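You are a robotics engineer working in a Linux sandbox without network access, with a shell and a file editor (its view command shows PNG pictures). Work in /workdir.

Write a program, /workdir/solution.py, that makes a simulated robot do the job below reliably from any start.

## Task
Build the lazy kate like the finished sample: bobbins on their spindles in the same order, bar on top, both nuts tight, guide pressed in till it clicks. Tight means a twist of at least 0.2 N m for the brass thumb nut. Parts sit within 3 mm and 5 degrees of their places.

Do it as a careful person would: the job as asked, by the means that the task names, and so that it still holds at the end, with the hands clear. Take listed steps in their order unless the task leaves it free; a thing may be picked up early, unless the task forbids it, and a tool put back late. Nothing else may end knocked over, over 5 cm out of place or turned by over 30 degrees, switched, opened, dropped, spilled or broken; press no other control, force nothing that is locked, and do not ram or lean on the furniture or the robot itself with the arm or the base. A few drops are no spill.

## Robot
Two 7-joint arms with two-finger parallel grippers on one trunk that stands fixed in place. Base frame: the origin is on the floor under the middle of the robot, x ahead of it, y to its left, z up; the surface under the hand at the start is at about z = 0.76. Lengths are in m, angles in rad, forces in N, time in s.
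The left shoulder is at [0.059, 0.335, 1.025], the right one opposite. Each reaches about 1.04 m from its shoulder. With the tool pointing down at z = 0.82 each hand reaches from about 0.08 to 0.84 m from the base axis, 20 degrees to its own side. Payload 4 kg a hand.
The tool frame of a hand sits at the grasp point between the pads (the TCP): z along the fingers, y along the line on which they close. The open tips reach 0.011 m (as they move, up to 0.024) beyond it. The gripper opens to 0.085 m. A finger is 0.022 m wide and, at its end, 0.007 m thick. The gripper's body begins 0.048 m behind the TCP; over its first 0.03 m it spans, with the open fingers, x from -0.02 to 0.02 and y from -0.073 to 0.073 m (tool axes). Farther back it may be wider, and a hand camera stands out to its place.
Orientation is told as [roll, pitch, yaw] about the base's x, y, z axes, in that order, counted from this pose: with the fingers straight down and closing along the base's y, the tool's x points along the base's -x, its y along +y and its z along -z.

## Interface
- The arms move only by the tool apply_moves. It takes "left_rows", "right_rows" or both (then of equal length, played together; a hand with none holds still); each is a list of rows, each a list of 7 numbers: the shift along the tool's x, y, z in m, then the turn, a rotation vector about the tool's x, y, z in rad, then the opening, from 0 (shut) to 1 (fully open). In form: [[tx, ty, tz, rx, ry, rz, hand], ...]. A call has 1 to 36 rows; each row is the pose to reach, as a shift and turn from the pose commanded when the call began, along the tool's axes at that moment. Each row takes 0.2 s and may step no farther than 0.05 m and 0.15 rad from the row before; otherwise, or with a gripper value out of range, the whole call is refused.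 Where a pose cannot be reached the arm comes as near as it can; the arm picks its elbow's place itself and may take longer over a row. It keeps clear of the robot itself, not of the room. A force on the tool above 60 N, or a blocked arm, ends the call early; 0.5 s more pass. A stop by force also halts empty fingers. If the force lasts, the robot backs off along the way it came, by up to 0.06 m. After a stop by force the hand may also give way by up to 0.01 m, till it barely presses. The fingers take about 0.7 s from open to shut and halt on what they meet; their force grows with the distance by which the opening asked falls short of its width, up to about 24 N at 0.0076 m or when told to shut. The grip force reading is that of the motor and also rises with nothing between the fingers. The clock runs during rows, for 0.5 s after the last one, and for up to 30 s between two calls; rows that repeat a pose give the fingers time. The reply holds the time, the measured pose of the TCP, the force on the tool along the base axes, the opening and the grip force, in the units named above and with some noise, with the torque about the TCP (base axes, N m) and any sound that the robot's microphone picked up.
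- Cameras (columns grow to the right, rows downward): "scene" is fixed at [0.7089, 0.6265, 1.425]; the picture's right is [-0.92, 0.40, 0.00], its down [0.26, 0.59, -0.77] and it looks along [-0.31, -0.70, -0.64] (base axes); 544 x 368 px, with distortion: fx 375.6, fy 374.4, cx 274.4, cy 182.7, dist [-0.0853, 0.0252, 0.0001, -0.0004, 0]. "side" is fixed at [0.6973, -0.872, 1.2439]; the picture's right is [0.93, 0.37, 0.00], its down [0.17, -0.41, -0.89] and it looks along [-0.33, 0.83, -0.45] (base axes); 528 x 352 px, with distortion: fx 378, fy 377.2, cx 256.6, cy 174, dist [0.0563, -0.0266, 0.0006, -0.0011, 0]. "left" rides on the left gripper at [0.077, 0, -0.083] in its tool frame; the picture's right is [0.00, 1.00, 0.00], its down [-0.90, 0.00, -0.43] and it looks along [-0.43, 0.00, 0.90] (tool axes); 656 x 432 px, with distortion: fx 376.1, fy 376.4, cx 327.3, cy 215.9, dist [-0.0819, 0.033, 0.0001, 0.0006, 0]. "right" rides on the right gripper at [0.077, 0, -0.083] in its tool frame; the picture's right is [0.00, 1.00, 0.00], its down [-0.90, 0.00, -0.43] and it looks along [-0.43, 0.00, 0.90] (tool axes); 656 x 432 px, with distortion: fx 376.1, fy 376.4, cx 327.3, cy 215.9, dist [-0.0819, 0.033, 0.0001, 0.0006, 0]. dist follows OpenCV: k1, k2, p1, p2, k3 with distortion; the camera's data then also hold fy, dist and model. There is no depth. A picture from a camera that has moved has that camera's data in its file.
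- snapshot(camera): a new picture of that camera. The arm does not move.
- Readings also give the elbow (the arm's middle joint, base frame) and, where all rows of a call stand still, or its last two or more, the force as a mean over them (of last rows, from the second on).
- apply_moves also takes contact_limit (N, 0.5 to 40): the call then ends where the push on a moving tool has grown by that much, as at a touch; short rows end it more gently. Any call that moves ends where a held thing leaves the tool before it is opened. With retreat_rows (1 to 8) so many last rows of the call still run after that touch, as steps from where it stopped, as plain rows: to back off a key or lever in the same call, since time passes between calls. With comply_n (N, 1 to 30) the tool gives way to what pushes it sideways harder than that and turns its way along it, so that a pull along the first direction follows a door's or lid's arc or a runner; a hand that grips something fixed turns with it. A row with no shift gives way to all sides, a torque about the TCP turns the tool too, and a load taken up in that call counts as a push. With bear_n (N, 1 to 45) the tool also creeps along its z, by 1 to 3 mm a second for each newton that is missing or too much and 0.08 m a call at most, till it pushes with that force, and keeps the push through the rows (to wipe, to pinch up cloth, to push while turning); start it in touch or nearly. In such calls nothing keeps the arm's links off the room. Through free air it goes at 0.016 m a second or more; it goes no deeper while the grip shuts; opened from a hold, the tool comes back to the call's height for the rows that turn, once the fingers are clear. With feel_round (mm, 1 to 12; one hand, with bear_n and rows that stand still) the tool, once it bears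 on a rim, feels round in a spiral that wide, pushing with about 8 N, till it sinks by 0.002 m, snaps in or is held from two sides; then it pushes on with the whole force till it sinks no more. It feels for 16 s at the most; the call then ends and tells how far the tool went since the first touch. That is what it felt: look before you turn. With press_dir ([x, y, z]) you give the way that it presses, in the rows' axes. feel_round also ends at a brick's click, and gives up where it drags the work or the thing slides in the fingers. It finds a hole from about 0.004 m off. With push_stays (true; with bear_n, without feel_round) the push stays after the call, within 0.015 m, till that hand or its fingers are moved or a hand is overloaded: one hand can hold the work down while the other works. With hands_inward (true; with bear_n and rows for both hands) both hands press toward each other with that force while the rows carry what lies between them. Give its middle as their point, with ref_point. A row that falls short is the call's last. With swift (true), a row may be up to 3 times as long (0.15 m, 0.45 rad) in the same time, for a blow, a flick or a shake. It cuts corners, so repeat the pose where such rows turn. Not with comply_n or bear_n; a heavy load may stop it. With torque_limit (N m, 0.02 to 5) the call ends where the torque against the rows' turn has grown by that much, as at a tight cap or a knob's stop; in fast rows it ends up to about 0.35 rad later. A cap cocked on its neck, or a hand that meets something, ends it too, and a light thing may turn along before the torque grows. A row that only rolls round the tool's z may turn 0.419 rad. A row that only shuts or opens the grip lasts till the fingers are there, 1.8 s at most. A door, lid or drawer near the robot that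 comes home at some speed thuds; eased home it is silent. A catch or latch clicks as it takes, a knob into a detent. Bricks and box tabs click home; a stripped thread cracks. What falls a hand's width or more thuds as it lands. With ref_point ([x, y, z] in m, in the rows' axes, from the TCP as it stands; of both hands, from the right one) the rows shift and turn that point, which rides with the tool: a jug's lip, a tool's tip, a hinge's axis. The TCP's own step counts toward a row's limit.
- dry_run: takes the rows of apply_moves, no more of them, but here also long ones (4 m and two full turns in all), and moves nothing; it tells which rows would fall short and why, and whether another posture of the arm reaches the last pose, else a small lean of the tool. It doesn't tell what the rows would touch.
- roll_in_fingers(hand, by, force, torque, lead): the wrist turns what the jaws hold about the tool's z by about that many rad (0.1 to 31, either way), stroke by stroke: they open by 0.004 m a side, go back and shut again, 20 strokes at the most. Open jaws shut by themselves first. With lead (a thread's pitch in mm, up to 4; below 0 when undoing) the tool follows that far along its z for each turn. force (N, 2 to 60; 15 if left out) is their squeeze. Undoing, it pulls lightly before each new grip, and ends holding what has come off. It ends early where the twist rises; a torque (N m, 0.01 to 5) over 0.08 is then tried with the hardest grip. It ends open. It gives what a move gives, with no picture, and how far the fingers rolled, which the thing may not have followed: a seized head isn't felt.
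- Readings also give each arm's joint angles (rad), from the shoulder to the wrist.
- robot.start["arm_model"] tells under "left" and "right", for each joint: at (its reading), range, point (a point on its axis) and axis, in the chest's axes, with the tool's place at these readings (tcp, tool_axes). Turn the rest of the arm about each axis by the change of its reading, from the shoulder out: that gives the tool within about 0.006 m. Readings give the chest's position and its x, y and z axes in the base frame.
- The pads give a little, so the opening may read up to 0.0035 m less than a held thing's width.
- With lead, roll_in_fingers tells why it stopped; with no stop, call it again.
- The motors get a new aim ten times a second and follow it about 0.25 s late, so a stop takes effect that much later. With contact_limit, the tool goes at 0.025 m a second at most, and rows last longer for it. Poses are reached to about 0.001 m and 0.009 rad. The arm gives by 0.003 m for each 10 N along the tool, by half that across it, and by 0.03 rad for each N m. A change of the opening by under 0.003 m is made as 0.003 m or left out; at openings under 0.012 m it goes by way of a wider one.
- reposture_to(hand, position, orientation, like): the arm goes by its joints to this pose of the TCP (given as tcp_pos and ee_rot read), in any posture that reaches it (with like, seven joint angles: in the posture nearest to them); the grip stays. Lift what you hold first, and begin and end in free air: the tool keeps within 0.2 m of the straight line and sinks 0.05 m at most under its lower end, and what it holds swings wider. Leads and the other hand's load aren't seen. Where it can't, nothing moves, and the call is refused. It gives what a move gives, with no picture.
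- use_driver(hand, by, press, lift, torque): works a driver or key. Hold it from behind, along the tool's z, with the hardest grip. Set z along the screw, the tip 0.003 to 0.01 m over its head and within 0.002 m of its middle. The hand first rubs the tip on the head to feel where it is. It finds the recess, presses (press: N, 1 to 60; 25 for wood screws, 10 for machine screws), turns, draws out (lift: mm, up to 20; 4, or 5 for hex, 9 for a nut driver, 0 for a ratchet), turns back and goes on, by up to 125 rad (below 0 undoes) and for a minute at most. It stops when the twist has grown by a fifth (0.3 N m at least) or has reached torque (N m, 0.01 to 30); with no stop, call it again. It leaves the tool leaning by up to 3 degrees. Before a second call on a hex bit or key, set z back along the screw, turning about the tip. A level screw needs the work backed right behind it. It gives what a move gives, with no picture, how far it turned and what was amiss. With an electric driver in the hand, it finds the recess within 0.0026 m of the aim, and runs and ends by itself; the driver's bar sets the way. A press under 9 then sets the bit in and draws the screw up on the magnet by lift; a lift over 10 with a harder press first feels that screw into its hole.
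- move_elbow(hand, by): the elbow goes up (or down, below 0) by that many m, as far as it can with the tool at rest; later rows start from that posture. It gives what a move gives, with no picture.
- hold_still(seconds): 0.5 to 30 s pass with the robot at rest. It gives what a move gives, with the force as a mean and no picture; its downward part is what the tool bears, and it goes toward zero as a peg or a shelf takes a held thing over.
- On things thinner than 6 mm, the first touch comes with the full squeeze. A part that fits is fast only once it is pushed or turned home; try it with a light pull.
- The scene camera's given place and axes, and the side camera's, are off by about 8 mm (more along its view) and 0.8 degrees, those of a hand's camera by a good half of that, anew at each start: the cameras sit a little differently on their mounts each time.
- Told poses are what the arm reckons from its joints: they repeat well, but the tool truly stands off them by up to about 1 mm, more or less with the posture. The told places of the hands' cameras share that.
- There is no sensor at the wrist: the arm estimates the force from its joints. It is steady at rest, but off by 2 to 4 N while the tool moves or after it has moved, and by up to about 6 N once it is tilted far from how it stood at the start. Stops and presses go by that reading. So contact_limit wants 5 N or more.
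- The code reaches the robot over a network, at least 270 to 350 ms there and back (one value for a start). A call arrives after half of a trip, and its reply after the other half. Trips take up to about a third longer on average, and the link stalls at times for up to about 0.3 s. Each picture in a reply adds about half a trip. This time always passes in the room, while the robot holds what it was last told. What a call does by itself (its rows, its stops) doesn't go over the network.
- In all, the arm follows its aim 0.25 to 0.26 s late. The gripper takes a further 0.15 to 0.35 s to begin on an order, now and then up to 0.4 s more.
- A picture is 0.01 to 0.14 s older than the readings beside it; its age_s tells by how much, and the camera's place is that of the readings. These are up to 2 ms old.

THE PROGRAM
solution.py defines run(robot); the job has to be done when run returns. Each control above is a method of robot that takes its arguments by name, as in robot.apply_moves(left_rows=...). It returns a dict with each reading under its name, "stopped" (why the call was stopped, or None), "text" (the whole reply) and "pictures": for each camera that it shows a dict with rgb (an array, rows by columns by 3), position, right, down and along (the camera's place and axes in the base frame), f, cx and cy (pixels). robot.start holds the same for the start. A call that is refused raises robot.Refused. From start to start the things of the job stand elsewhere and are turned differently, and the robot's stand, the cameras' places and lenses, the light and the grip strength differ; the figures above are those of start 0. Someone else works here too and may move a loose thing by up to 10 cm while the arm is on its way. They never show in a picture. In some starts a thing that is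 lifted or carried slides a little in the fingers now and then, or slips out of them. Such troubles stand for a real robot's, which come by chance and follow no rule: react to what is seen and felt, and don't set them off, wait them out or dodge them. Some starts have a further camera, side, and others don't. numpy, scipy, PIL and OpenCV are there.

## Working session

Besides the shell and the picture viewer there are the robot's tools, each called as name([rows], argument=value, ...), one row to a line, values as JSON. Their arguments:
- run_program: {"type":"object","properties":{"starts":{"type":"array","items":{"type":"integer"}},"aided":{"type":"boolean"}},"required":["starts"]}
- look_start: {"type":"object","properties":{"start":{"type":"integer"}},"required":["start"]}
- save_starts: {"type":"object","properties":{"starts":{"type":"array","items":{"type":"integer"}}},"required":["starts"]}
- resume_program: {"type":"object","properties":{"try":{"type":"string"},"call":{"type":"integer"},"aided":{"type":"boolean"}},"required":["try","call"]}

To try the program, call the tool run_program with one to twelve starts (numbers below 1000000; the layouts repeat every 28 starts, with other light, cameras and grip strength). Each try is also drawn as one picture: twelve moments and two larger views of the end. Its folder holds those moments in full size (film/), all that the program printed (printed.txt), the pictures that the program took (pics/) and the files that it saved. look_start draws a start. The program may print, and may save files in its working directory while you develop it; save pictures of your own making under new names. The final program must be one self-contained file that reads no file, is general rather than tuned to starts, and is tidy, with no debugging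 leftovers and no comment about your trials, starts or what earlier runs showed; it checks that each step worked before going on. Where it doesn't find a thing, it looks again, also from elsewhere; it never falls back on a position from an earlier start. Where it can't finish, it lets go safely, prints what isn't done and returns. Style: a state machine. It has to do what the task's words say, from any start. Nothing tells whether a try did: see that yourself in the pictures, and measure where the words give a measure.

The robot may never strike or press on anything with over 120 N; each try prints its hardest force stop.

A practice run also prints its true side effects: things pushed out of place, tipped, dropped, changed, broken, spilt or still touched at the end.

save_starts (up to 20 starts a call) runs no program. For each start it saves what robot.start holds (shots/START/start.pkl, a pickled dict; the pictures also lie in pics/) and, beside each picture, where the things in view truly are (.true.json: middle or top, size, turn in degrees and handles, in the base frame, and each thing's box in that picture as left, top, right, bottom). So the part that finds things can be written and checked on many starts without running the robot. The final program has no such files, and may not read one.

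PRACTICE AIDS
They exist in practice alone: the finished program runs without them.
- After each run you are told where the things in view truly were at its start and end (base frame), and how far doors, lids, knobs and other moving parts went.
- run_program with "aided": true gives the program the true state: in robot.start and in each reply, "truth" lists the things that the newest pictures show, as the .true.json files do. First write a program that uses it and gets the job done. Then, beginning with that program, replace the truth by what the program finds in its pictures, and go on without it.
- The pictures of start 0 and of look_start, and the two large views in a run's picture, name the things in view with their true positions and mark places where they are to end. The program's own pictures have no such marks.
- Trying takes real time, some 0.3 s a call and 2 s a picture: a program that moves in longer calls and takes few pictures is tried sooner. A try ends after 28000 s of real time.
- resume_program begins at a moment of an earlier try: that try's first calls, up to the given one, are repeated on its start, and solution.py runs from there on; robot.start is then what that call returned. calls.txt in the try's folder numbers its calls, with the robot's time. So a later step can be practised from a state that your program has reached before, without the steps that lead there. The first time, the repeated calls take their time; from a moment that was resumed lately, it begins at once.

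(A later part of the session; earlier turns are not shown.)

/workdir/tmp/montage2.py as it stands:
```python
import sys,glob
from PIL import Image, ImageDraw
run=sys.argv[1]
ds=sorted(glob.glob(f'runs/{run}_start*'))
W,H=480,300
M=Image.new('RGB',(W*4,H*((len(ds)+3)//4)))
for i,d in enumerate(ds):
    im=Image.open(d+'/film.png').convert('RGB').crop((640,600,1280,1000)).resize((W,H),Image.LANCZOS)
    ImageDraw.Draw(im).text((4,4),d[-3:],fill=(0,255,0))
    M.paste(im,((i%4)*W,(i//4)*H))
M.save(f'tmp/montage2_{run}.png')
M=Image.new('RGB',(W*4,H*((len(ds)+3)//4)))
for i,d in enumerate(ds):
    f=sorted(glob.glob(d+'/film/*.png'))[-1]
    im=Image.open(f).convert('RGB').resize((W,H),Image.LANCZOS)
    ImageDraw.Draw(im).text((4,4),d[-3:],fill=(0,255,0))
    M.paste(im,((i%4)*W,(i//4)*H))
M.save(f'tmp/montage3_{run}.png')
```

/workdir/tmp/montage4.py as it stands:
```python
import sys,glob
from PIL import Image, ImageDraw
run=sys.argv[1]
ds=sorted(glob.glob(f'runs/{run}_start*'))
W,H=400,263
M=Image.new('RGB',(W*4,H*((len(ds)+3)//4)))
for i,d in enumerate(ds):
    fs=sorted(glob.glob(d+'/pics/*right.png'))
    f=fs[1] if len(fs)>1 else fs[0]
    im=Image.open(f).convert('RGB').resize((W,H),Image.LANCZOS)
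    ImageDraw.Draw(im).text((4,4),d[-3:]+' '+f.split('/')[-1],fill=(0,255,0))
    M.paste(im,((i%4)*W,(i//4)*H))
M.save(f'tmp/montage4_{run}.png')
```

View /workdir/tmp/m.png

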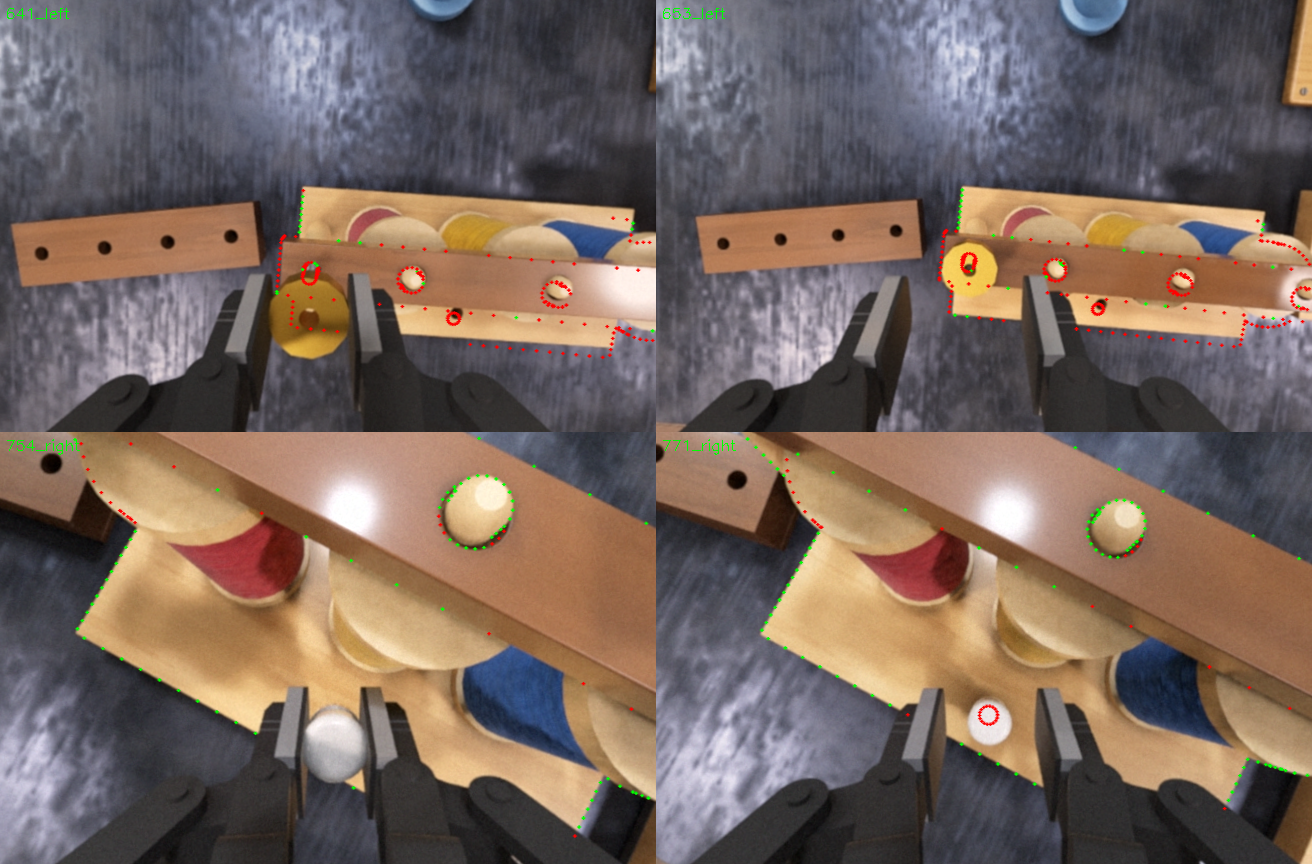

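run_program(starts=[462,463,464,465,466,467,468,469,470,471,472,473])

```text
start 462: the program ran to its end; ended at 1343 s after 581 calls; force stops 0; side effects: none; picture: runs/044_start462/film.png
truly, at the start (base frame, m): wooden spindle middle [0.725, 0.44, 0.84], turned -90.0 degrees; red bobbin middle [0.567, 0.31, 0.809], turned 34.0 degrees; wooden spindle middle [0.725, 0.39, 0.84], turned -90.0 degrees; yellow bobbin middle [0.542, 0.414, 0.809], turned 101.0 degrees; wooden spindle middle [0.725, 0.34, 0.84], turned -90.0 degrees; blue bobbin middle [0.634, 0.46, 0.809], turned -136.0 degrees; top bar middle [0.559, -0.199, 0.767], turned -87.0 degrees; brass thumb nut middle [0.614, -0.178, 0.768], turned -149.0 degrees; brass thumb nut middle [0.58, -0.024, 0.768], turned -26.0 degrees; white thread guide middle [0.764, 0.363, 0.788], turned 39.0 degrees; finished sample kate middle [0.733, -0.215, 0.854], turned -90.0 degrees; lazy kate base middle [0.714, 0.09, 0.842], turned -90.0 degrees; ball winder crank middle [0.86, -0.32, 0.823], turned to 0.0 degrees (shut 0.0, open 360.0); spindle stand middle [0.725, 0.365, 0.776], turned -90.0 degrees
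truly, at the end (base frame, m): wooden spindle middle [0.735, 0.157, 0.843], turned -79.0 degrees; red bobbin middle [0.735, 0.157, 0.838], turned -52.0 degrees; wooden spindle middle [0.735, 0.089, 0.843], turned -150.0 degrees; yellow bobbin middle [0.735, 0.088, 0.838], turned 72.0 degrees; wooden spindle middle [0.734, 0.021, 0.843], turned -149.0 degrees; blue bobbin middle [0.734, 0.02, 0.838], turned 147.0 degrees; top bar middle [0.735, 0.089, 0.904], turned -90.0 degrees; brass thumb nut middle [0.735, 0.204, 0.919], turned -174.0 degrees; brass thumb nut middle [0.734, -0.026, 0.919], turned -54.0 degrees; white thread guide middle [0.677, 0.09, 0.801], turned 42.0 degrees; spindle stand middle [0.725, 0.364, 0.776], turned -90.0 degrees
truly, parts that move: ball winder crank turns from 0 (shut) to 360 (open) degrees: 0 at the start, 0 to 0 on the way, 0 at the end; ball winder chuck turns from 0 (shut) to 360 (open) degrees: 0 at the start, 0 to 0 on the way, 0 at the end; ball winder guide arm turns from 0 (shut) to 75 (open) degrees: 0 at the start, 0 to 0 on the way, 0 at the end
The lazy kate is built

start 463: the program ran to its end; ended at 1393 s after 587 calls; force stops 0; side effects: none; picture: runs/044_start463/film.png
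truly, at the start (base frame, m): wooden spindle middle [0.74, 0.33, 0.84], turned -87.0 degrees; red bobbin middle [0.564, 0.46, 0.809], turned -112.0 degrees; wooden spindle middle [0.742, 0.28, 0.84], turned -87.0 degrees; yellow bobbin middle [0.587, 0.146, 0.809], turned 67.0 degrees; wooden spindle middle [0.745, 0.23, 0.84], turned -87.0 degrees; blue bobbin middle [0.659, 0.258, 0.809], turned -8.0 degrees; top bar middle [0.566, -0.306, 0.767], turned -83.0 degrees; brass thumb nut middle [0.571, 0.073, 0.768], turned 128.0 degrees; brass thumb nut middle [0.61, -0.084, 0.768], turned 103.0 degrees; white thread guide middle [0.633, 0.421, 0.788], turned -157.0 degrees; spindle stand middle [0.744, 0.255, 0.776], turned -87.0 degrees; lazy kate base middle [0.713, -0.01, 0.842], turned -90.0 degrees
truly, at the end (base frame, m): wooden spindle middle [0.734, -0.078, 0.843], turned -91.0 degrees; red bobbin middle [0.735, 0.058, 0.838], turned -160.0 degrees; wooden spindle middle [0.734, -0.01, 0.843], turned -80.0 degrees; yellow bobbin middle [0.735, -0.011, 0.838], turned 56.0 degrees; wooden spindle middle [0.734, 0.058, 0.843], turned -47.0 degrees; blue bobbin middle [0.734, -0.079, 0.838], turned -52.0 degrees; top bar middle [0.735, -0.011, 0.904], turned -90.0 degrees; brass thumb nut middle [0.733, -0.125, 0.919], turned 99.0 degrees; brass thumb nut middle [0.735, 0.105, 0.919], turned 79.0 degrees; white thread guide middle [0.676, -0.01, 0.801], turned -157.0 degrees; finished sample kate middle [0.733, -0.315, 0.854], turned -90.0 degrees
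truly, parts that move: ball winder crank turns from 0 (shut) to 360 (open) degrees: 0 at the start, 0 to 0 on the way, 0 at the end; ball winder chuck turns from 0 (shut) to 360 (open) degrees: 0 at the start, 0 to 0 on the way, 0 at the end; ball winder guide arm turns from 0 (shut) to 75 (open) degrees: 0 at the start, 0 to 0 on the way, 0 at the end
The lazy kate is built

start 464: the program ran to its end; ended at 1392 s after 582 calls; force stops 0; side effects: none; picture: runs/044_start464/film.png
truly, at the start (base frame, m): wooden spindle middle [0.715, 0.351, 0.84], turned -90.0 degrees; red bobbin middle [0.581, 0.094, 0.809], turned 112.0 degrees; wooden spindle middle [0.715, 0.301, 0.84], turned -90.0 degrees; yellow bobbin middle [0.594, 0.328, 0.809], turned 88.0 degrees; wooden spindle middle [0.715, 0.251, 0.84], turned -90.0 degrees; blue bobbin middle [0.576, 0.257, 0.809], turned -3.0 degrees; top bar middle [0.529, -0.268, 0.767], turned 92.0 degrees; brass thumb nut middle [0.614, -0.076, 0.768], turned 129.0 degrees; brass thumb nut middle [0.589, -0.292, 0.768], turned 53.0 degrees; white thread guide middle [0.589, 0.407, 0.788], turned -66.0 degrees; spindle stand middle [0.715, 0.276, 0.776], turned -90.0 degrees; finished sample kate middle [0.733, -0.315, 0.854], turned -90.0 degrees
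truly, at the end (base frame, m): wooden spindle middle [0.734, -0.078, 0.843], turned -89.0 degrees; red bobbin middle [0.733, 0.058, 0.838], turned 120.0 degrees; wooden spindle middle [0.734, -0.011, 0.843], turned -90.0 degrees; yellow bobbin middle [0.734, -0.011, 0.838], turned 42.0 degrees; wooden spindle middle [0.734, 0.057, 0.843], turned -60.0 degrees; blue bobbin middle [0.734, -0.078, 0.838], turned -6.0 degrees; top bar middle [0.734, -0.011, 0.904], turned 90.0 degrees; brass thumb nut middle [0.734, 0.104, 0.919], turned 99.0 degrees; brass thumb nut middle [0.733, -0.126, 0.919], turned 20.0 degrees; white thread guide middle [0.676, -0.01, 0.801], turned -66.0 degrees; finished sample kate middle [0.733, -0.315, 0.854], turned -90.0 degrees
truly, parts that move: ball winder crank turns from 0 (shut) to 360 (open) degrees: 0 at the start, 0 to 0 on the way, 0 at the end; ball winder chuck turns from 0 (shut) to 360 (open) degrees: 0 at the start, 0 to 0 on the way, 0 at the end
The lazy kate is built

start 465: the program ran to its end; ended at 1390 s after 583 calls; force stops 0; side effects: none; picture: runs/044_start465/film.png
truly, at the start (base frame, m): wooden spindle middle [0.746, 0.257, 0.84], turned -113.0 degrees; red bobbin middle [0.586, 0.096, 0.809], turned 3.0 degrees; wooden spindle middle [0.727, 0.211, 0.84], turned -113.0 degrees; yellow bobbin middle [0.617, 0.34, 0.809], turned -113.0 degrees; wooden spindle middle [0.707, 0.165, 0.84], turned -113.0 degrees; blue bobbin middle [0.595, 0.177, 0.809], turned -120.0 degrees; top bar middle [0.533, -0.207, 0.767], turned -90.0 degrees; brass thumb nut middle [0.615, -0.026, 0.768], turned -148.0 degrees; brass thumb nut middle [0.581, -0.454, 0.768], turned -164.0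 degrees; white thread guide middle [0.528, 0.22, 0.788], turned 42.0 degrees
truly, at the end (base frame, m): wooden spindle middle [0.734, 0.009, 0.843], turned -84.0 degrees; red bobbin middle [0.734, 0.008, 0.838], turned 10.0 degrees; wooden spindle middle [0.735, -0.06, 0.843], turned -165.0 degrees; yellow bobbin middle [0.735, -0.06, 0.838], turned -174.0 degrees; wooden spindle middle [0.735, -0.128, 0.843], turned 170.0 degrees; blue bobbin middle [0.735, -0.128, 0.838], turned -132.0 degrees; top bar middle [0.735, -0.06, 0.904], turned -90.0 degrees; brass thumb nut middle [0.734, 0.056, 0.919], turned -173.0 degrees; brass thumb nut middle [0.736, -0.174, 0.919], turned 170.0 degrees; white thread guide middle [0.677, -0.06, 0.801], turned 12.0 degrees; finished sample kate middle [0.733, -0.365, 0.854], turned -90.0 degrees
truly, parts that move: ball winder crank turns from 0 (shut) to 360 (open) degrees: 0 at the start, 0 to 0 on the way, 0 at the end; ball winder chuck turns from 0 (shut) to 360 (open) degrees: 0 at the start, 0 to 0 on the way, 0 at the end; ball winder guide arm turns from 0 (shut) to 75 (open) degrees: 0 at the start, 0 to 0 on the way, 0 at the end
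The lazy kate is built

start 466: the program ran to its end; ended at 1428 s after 646 calls; force stops 0; side effects: none; picture: runs/044_start466/film.png
truly, at the start (base frame, m): wooden spindle middle [0.598, 0.392, 0.84], turned -91.0 degrees; red bobbin middle [0.484, 0.271, 0.809], turned 116.0 degrees; wooden spindle middle [0.597, 0.342, 0.84], turned -91.0 degrees; yellow bobbin middle [0.619, 0.5, 0.809], turned -59.0 degrees; wooden spindle middle [0.596, 0.292, 0.84], turned -91.0 degrees; blue bobbin middle [0.505, 0.488, 0.809], turned -92.0 degrees; top bar middle [0.504, -0.274, 0.767], turned -80.0 degrees; brass thumb nut middle [0.468, 0.073, 0.768], turned 11.0 degrees; brass thumb nut middle [0.495, -0.018, 0.768], turned 55.0 degrees; white thread guide middle [0.623, 0.197, 0.788], turned -86.0 degrees; spindle stand middle [0.597, 0.317, 0.776], turned -91.0 degrees; lazy kate base middle [0.614, 0.04, 0.842], turned -90.0 degrees; finished sample kate middle [0.633, -0.265, 0.854], turned -90.0 degrees
truly, at the end (base frame, m): wooden spindle middle [0.635, 0.108, 0.843], turned -39.0 degrees; red bobbin middle [0.635, 0.108, 0.838], turned 116.0 degrees; wooden spindle middle [0.635, 0.04, 0.843], turned -150.0 degrees; yellow bobbin middle [0.634, 0.039, 0.838], turned -138.0 degrees; wooden spindle middle [0.635, -0.028, 0.843], turned -150.0 degrees; blue bobbin middle [0.635, -0.029, 0.838], turned -134.0 degrees; top bar middle [0.635, 0.039, 0.904], turned -90.0 degrees; brass thumb nut middle [0.635, 0.155, 0.919], turned -17.0 degrees; brass thumb nut middle [0.635, -0.075, 0.919], turned 26.0 degrees; white thread guide middle [0.577, 0.04, 0.801], turned -20.0 degrees; spindle stand middle [0.596, 0.317,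 0.776], turned -91.0 degrees; finished sample kate middle [0.633, -0.265, 0.854], turned -90.0 degrees; ball winder crank middle [0.76, -0.37, 0.823], turned to 0.0 degrees (shut 0.0, open 360.0)
truly, parts that move: ball winder crank turns from 0 (shut) to 360 (open) degrees: 0 at the start, 0 to 0 on the way, 0 at the end; ball winder chuck turns from 0 (shut) to 360 (open) degrees: 0 at the start, 0 to 0 on the way, 0 at the end; ball winder guide arm turns from 0 (shut) to 75 (open) degrees: 0 at the start, 0 to 0 on the way, 0 at the end
right nut: the fingers did not close on the nut
The lazy kate is built

start 467: the program ran to its end; ended at 1416 s after 574 calls; force stops 0; side effects: none; picture: runs/044_start467/film.png
truly, at the start (base frame, m): wooden spindle middle [0.644, 0.291, 0.84], turned -90.0 degrees; red bobbin middle [0.562, 0.125, 0.809], turned 115.0 degrees; wooden spindle middle [0.644, 0.241, 0.84], turned -90.0 degrees; yellow bobbin middle [0.552, 0.318, 0.809], turned -79.0 degrees; wooden spindle middle [0.644, 0.191, 0.84], turned -90.0 degrees; blue bobbin middle [0.544, 0.22, 0.809], turned 99.0 degrees; top bar middle [0.498, -0.318, 0.767], turned -91.0 degrees; brass thumb nut middle [0.505, -0.081, 0.768], turned 2.0 degrees; brass thumb nut middle [0.472, -0.026, 0.768], turned 93.0 degrees; white thread guide middle [0.444, 0.192, 0.788], turned 37.0 degrees; spindle stand middle [0.644, 0.216, 0.776], turned -90.0 degrees; lazy kate base middle [0.613, -0.06, 0.842], turned -90.0 degrees; finished sample kate middle [0.633, -0.365, 0.854], turned -90.0 degrees; ball winder core middle [0.84, -0.03, 0.807], turned -90.0 degrees; ball winder crank middle [0.76, -0.47, 0.823], turned to 0.0 degrees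 (shut 0.0, open 360.0)
truly, at the end (base frame, m): wooden spindle middle [0.635, -0.128, 0.843], turned -85.0 degrees; red bobbin middle [0.635, 0.008, 0.838], turned 144.0 degrees; wooden spindle middle [0.635, -0.06, 0.843], turned -90.0 degrees; yellow bobbin middle [0.634, -0.06, 0.838], turned -131.0 degrees; wooden spindle middle [0.635, 0.008, 0.843], turned -90.0 degrees; blue bobbin middle [0.634, -0.129, 0.838], turned 98.0 degrees; top bar middle [0.635, -0.06, 0.904], turned -90.0 degrees; brass thumb nut middle [0.635, -0.175, 0.919], turned -21.0 degrees; brass thumb nut middle [0.635, 0.055, 0.919], turned 69.0 degrees; white thread guide middle [0.577, -0.06, 0.801], turned 0.0 degrees; finished sample kate middle [0.633, -0.365, 0.854], turned -90.0 degrees; ball winder crank middle [0.76, -0.47, 0.823], turned to 0.0 degrees (shut 0.0, open 360.0); spindle stand middle [0.643, 0.216, 0.776], turned -90.0 degrees
truly, parts that move: ball winder crank turns from 0 (shut) to 360 (open) degrees: 0 at the start, 0 to 0 on the way, 0 at the end; ball winder chuck turns from 0 (shut) to 360 (open) degrees: 0 at the start, 0 to 0 on the way, 0 at the end
The lazy kate is built

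start 468: the program ran to its end; ended at 1355 s after 574 calls; force stops 0; side effects: none; picture: runs/044_start468/film.png
truly, at the start (base frame, m): wooden spindle middle [0.666, 0.31, 0.84], turned -82.0 degrees; red bobbin middle [0.542, 0.125, 0.809], turned 42.0 degrees; wooden spindle middle [0.673, 0.261, 0.84], turned -82.0 degrees; yellow bobbin middle [0.563, 0.34, 0.809], turned 2.0 degrees; wooden spindle middle [0.679, 0.211, 0.84], turned -82.0 degrees; blue bobbin middle [0.531, 0.238, 0.809], turned 36.0 degrees; top bar middle [0.503, -0.21, 0.767], turned -88.0 degrees; brass thumb nut middle [0.497, 0.026, 0.768], turned 155.0 degrees; brass thumb nut middle [0.552, -0.099, 0.768], turned -82.0 degrees; white thread guide middle [0.503, 0.408, 0.788], turned 148.0 degrees; finished sample kate middle [0.683, -0.315, 0.854], turned -90.0 degrees; spindle stand middle [0.676, 0.236, 0.776], turned -82.0 degrees; lazy kate base middle [0.663, -0.01, 0.842], turned -90.0 degrees; ball winder crank middle [0.81, -0.42, 0.823], turned to 0.0 degrees (shut 0.0, open 360.0)
truly, at the end (base frame, m): wooden spindle middle [0.684, -0.078, 0.843], turned -81.0 degrees; red bobbin middle [0.685, 0.058, 0.838], turned 42.0 degrees; wooden spindle middle [0.684, -0.01, 0.843], turned -90.0 degrees; yellow bobbin middle [0.684, -0.009, 0.838], turned -57.0 degrees; wooden spindle middle [0.684, 0.058, 0.843], turned -37.0 degrees; blue bobbin middle [0.683, -0.078, 0.838], turned 39.0 degrees; top bar middle [0.684, -0.01, 0.904], turned -90.0 degrees; brass thumb nut middle [0.684, -0.125, 0.919], turned 128.0 degrees; brass thumb nut middle [0.685, 0.105, 0.919], turned -106.0 degrees; white thread guide middle [0.626, -0.01,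 0.801], turned 58.0 degrees; finished sample kate middle [0.683, -0.315, 0.854], turned -90.0 degrees
truly, parts that move: ball winder crank turns from 0 (shut) to 360 (open) degrees: 0 at the start, 0 to 0 on the way, 0 at the end; ball winder chuck turns from 0 (shut) to 360 (open) degrees: 0 at the start, 0 to 0 on the way, 0 at the end
The lazy kate is built

start 469: the program ran to its end; ended at 1344 s after 569 calls; force stops 0; side effects: none; picture: runs/044_start469/film.png
truly, at the start (base frame, m): wooden spindle middle [0.709, 0.329, 0.84], turned -90.0 degrees; red bobbin middle [0.529, 0.056, 0.809], turned -158.0 degrees; wooden spindle middle [0.709, 0.279, 0.84], turned -90.0 degrees; yellow bobbin middle [0.572, 0.401, 0.809], turned 156.0 degrees; wooden spindle middle [0.708, 0.229, 0.84], turned -90.0 degrees; blue bobbin middle [0.567, 0.206, 0.809], turned 116.0 degrees; top bar middle [0.527, -0.387, 0.767], turned -83.0 degrees; brass thumb nut middle [0.559, -0.082, 0.768], turned 150.0 degrees; brass thumb nut middle [0.533, -0.14, 0.768], turned 141.0 degrees; white thread guide middle [0.636, 0.361, 0.788], turned 79.0 degrees; spindle stand middle [0.708, 0.254, 0.776], turned -90.0 degrees; lazy kate base middle [0.663, -0.06, 0.842], turned -90.0 degrees
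truly, at the end (base frame, m): wooden spindle middle [0.685, -0.127, 0.843], turned -92.0 degrees; red bobbin middle [0.684, 0.009, 0.838], turned -142.0 degrees; wooden spindle middle [0.685, -0.059, 0.843], turned -89.0 degrees; yellow bobbin middle [0.685, -0.06, 0.838], turned 115.0 degrees; wooden spindle middle [0.685, 0.009, 0.843], turned -61.0 degrees; blue bobbin middle [0.685, -0.127, 0.838], turned 49.0 degrees; top bar middle [0.686, -0.059, 0.904], turned -90.0 degrees; brass thumb nut middle [0.684, 0.056, 0.919], turned 118.0 degrees; brass thumb nut middle [0.686, -0.174, 0.919], turned 114.0 degrees; white thread guide middle [0.627, -0.06, 0.801], turned 81.0 degrees; finished sample kate middle [0.683, -0.365, 0.854], turned -90.0 degrees
truly, parts that move: ball winder crank turns from 0 (shut) to 360 (open) degrees: 0 at the start, 0 to 0 on the way, 0 at the end; ball winder chuck turns from 0 (shut) to 360 (open) degrees: 0 at the start, 0 to 0 on the way, 0 at the end
The lazy kate is built

start 470: the program ran to its end; ended at 1360 s after 605 calls; force stops 0; side effects: none; picture: runs/044_start470/film.png
truly, at the start (base frame, m): wooden spindle middle [0.687, 0.361, 0.84], turned -93.0 degrees; red bobbin middle [0.595, 0.461, 0.809], turned 104.0 degrees; wooden spindle middle [0.685, 0.312, 0.84], turned -93.0 degrees; yellow bobbin middle [0.531, 0.253, 0.809], turned 99.0 degrees; wooden spindle middle [0.683, 0.262, 0.84], turned -93.0 degrees; blue bobbin middle [0.512, 0.104, 0.809], turned -72.0 degrees; top bar middle [0.533, -0.262, 0.767], turned -102.0 degrees; brass thumb nut middle [0.51, 0.017, 0.768], turned -153.0 degrees; brass thumb nut middle [0.564, -0.088, 0.768], turned -15.0 degrees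; white thread guide middle [0.628, 0.271, 0.788], turned 63.0 degrees; spindle stand middle [0.684, 0.287, 0.776], turned -93.0 degrees; lazy kate base middle [0.663, -0.01, 0.842], turned -90.0 degrees
truly, at the end (base frame, m): wooden spindle middle [0.686, 0.057, 0.843], turned -75.0 degrees; red bobbin middle [0.685, 0.057, 0.838], turned 4.0 degrees; wooden spindle middle [0.686, -0.011, 0.843], turned -150.0 degrees; yellow bobbin middle [0.686, -0.011, 0.838], turned 103.0 degrees; wooden spindle middle [0.686, -0.079, 0.843], turned 163.0 degrees; blue bobbin middle [0.686, -0.079, 0.838], turned -73.0 degrees; top bar middle [0.686, -0.011, 0.904], turned -90.0 degrees; brass thumb nut middle [0.686, 0.104, 0.919], turned -173.0 degrees; brass thumb nut middle [0.685, -0.126, 0.919], turned -55.0 degrees; white thread guide middle [0.628, -0.01, 0.801], turned 67.0 degrees; finished sample kate middle [0.683, -0.315, 0.854], turned -90.0 degrees; spindle stand middle [0.684, 0.287, 0.776], turned -93.0 degrees
truly, parts that move: ball winder crank turns from 0 (shut) to 360 (open) degrees: 0 at the start, 0 to 0 on the way, 0 at the end; ball winder chuck turns from 0 (shut) to 360 (open) degrees: 0 at the start, 0 to 0 on the way, 0 at the end; ball winder guide arm turns from 0 (shut) to 75 (open) degrees: 0 at the start, 0 to 0 on the way, 0 at the end
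right nut: the fingers did not close on the nut
The lazy kate is built

start 471: the program ran to its end; ended at 1385 s after 596 calls; force stops 0; side effects: none; picture: runs/044_start471/film.png
truly, at the start (base frame, m): wooden spindle middle [0.695, 0.317, 0.84], turned -87.0 degrees; red bobbin middle [0.508, 0.431, 0.809], turned 55.0 degrees; wooden spindle middle [0.698, 0.267, 0.84], turned -87.0 degrees; yellow bobbin middle [0.654, 0.415, 0.809], turned -40.0 degrees; wooden spindle middle [0.701, 0.217, 0.84], turned -87.0 degrees; blue bobbin middle [0.562, 0.218, 0.809], turned -152.0 degrees; top bar middle [0.515, -0.282, 0.767], turned -94.0 degrees; brass thumb nut middle [0.53, 0.101, 0.768], turned 16.0 degrees; brass thumb nut middle [0.544, 0.008, 0.768], turned -2.0 degrees; white thread guide middle [0.638, 0.147, 0.788], turned -149.0 degrees; lazy kate base middle [0.663, -0.01, 0.842], turned -90.0 degrees; finished sample kate middle [0.683, -0.315, 0.854], turned -90.0 degrees
truly, at the end (base frame, m): wooden spindle middle [0.685, -0.078, 0.843], turned -87.0 degrees; red bobbin middle [0.686, 0.058, 0.838], turned 52.0 degrees; wooden spindle middle [0.685, -0.01, 0.843], turned -87.0 degrees; yellow bobbin middle [0.685, -0.01, 0.838], turned -117.0 degrees; wooden spindle middle [0.685, 0.058, 0.843], turned -43.0 degrees; blue bobbin middle [0.685, -0.079, 0.838], turned 106.0 degrees; top bar middle [0.685, -0.011, 0.904], turned -91.0 degrees; brass thumb nut middle [0.685, 0.105, 0.919], turned -8.0 degrees; brass thumb nut middle [0.685, -0.125, 0.919], turned -27.0 degrees; white thread guide middle [0.627, -0.01, 0.801], turned -88.0 degrees; finished sample kate middle [0.683, -0.315, 0.854], turned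 -90.0 degrees
truly, parts that move: ball winder crank turns from 0 (shut) to 360 (open) degrees: 0 at the start, 0 to 0 on the way, 0 at the end; ball winder chuck turns from 0 (shut) to 360 (open) degrees: 0 at the start, 0 to 0 on the way, 0 at the end
The lazy kate is built

start 472: the program ran to its end; ended at 1417 s after 591 calls; force stops 0; side effects: none; picture: runs/044_start472/film.png
truly, at the start (base frame, m): wooden spindle middle [0.748, 0.33, 0.84], turned -99.0 degrees; red bobbin middle [0.578, 0.19, 0.809], turned 110.0 degrees; wooden spindle middle [0.74, 0.281, 0.84], turned -99.0 degrees; yellow bobbin middle [0.598, 0.277, 0.809], turned 110.0 degrees; wooden spindle middle [0.733, 0.231, 0.84], turned -99.0 degrees; blue bobbin middle [0.738, 0.441, 0.809], turned 47.0 degrees; top bar middle [0.57, -0.275, 0.767], turned -86.0 degrees; brass thumb nut middle [0.598, 0.088, 0.768], turned -55.0 degrees; brass thumb nut middle [0.571, -0.033, 0.768], turned 59.0 degrees; white thread guide middle [0.761, 0.159, 0.788], turned 106.0 degrees; finished sample kate middle [0.733, -0.315, 0.854], turned -90.0 degrees; lazy kate base middle [0.713, -0.01, 0.842], turned -90.0 degrees
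truly, at the end (base frame, m): wooden spindle middle [0.736, 0.056, 0.843], turned -80.0 degrees; red bobbin middle [0.736, 0.057, 0.838], turned 89.0 degrees; wooden spindle middle [0.735, -0.012, 0.843], turned -166.0 degrees; yellow bobbin middle [0.736, -0.012, 0.838], turned 112.0 degrees; wooden spindle middle [0.734, -0.08, 0.843], turned -159.0 degrees; blue bobbin middle [0.734, -0.08, 0.838], turned -30.0 degrees; top bar middle [0.735, -0.013, 0.904], turned -91.0 degrees; brass thumb nut middle [0.737, 0.103, 0.919], turned -80.0 degrees; brass thumb nut middle [0.733, -0.127, 0.919], turned 36.0 degrees; white thread guide middle [0.677, -0.011, 0.801], turned 132.0 degrees; finished sample kate middle [0.733, -0.315, 0.854], turned -90.0 degrees
truly, parts that move: ball winder crank turns from 0 (shut) to 360 (open) degrees: 0 at the start, 0 to 0 on the way, 0 at the end; ball winder chuck turns from 0 (shut) to 360 (open) degrees: 0 at the start, 0 to 0 on the way, 0 at the end
The lazy kate is built

start 473: the program ran to its end; ended at 1324 s after 567 calls; force stops 0; side effects: none; picture: runs/044_start473/film.png
truly, at the start (base frame, m): wooden spindle middle [0.714, 0.334, 0.84], turned -103.0 degrees; red bobbin middle [0.491, 0.276, 0.809], turned -15.0 degrees; wooden spindle middle [0.703, 0.286, 0.84], turned -103.0 degrees; yellow bobbin middle [0.538, 0.371, 0.809], turned -19.0 degrees; wooden spindle middle [0.692, 0.237, 0.84], turned -103.0 degrees; blue bobbin middle [0.574, 0.17, 0.809], turned 88.0 degrees; top bar middle [0.508, -0.275, 0.767], turned -89.0 degrees; brass thumb nut middle [0.532, -0.072, 0.768], turned -125.0 degrees; brass thumb nut middle [0.571, -0.168, 0.768], turned 76.0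 degrees; white thread guide middle [0.618, 0.342, 0.788], turned 11.0 degrees; finished sample kate middle [0.683, -0.315, 0.854], turned -90.0 degrees; lazy kate base middle [0.663, -0.01, 0.842], turned -90.0 degrees; spindle stand middle [0.697, 0.261, 0.776], turned -103.0 degrees
truly, at the end (base frame, m): wooden spindle middle [0.685, 0.058, 0.843], turned -74.0 degrees; red bobbin middle [0.685, 0.059, 0.838], turned -15.0 degrees; wooden spindle middle [0.685, -0.01, 0.843], turned -165.0 degrees; yellow bobbin middle [0.685, -0.01, 0.838], turned -103.0 degrees; wooden spindle middle [0.685, -0.078, 0.843], turned 151.0 degrees; blue bobbin middle [0.684, -0.078, 0.838], turned 58.0 degrees; top bar middle [0.684, -0.011, 0.904], turned -90.0 degrees; brass thumb nut middle [0.685, -0.125, 0.919], turned -155.0 degrees; brass thumb nut middle [0.685, 0.105, 0.919], turned 48.0 degrees; white thread guide middle [0.627, -0.01, 0.801], turned 11.0 degrees; finished sample kate middle [0.683, -0.315, 0.854], turned -90.0 degrees
truly, parts that move: ball winder crank turns from 0 (shut) to 360 (open) degrees: 0 at the start, 0 to 0 on the way, 0 at the end; ball winder chuck turns from 0 (shut) to 360 (open) degrees: 0 at the start, 0 to 0 on the way, 0 at the end
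The lazy kate is built
```

```bash
cd /workdir && python3 tmp/montage2.py 044 && python3 tmp/montage4.py 044 && cmp solution.py tmp/solution_final.py && cmp solution.py runs/044_start473/solution.py && echo same; for r in 028 036 037 043 044; do echo -n "$r: "; for d in runs/${r}_start*; do n=$(grep -c "slipped out" $d/printed.txt); echo -n "${d##*start}:$n "; done; echo; done; grep -h "slipped out" runs/0{28,36,37}_start*/printed.txt | cut -c1-120 | head -30
```

```text
same
028: 280:0 281:0 282:1 283:0 284:0 285:1 286:0 287:2 288:0 289:0 290:0 307:0 
036: 347:0 348:0 349:0 350:0 351:1 352:0 353:0 354:0 355:0 356:0 357:0 358:0 
037: 359:0 360:1 361:0 362:3 363:0 364:0 365:0 366:0 367:0 368:1 369:0 370:0 
043: 450:0 451:0 452:0 453:0 454:0 455:0 456:0 457:0 458:0 459:0 460:0 461:0 
044: 462:0 463:0 464:0 465:0 466:0 467:0 468:0 469:0 470:0 471:0 472:0 473:0 
left nut: the nut slipped out of the fingers
left nut: the nut slipped out of the fingers
left bobbin: the bobbin slipped out of the fingers
right nut: the nut slipped out of the fingers
middle spindle: the spindle slipped out of the fingers
left nut: the nut slipped out of the fingers
right spindle: the spindle slipped out of the fingers
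middle spindle: the spindle slipped out of the fingers
middle spindle: the spindle slipped out of the fingers
right nut: the nut slipped out of the fingers
```

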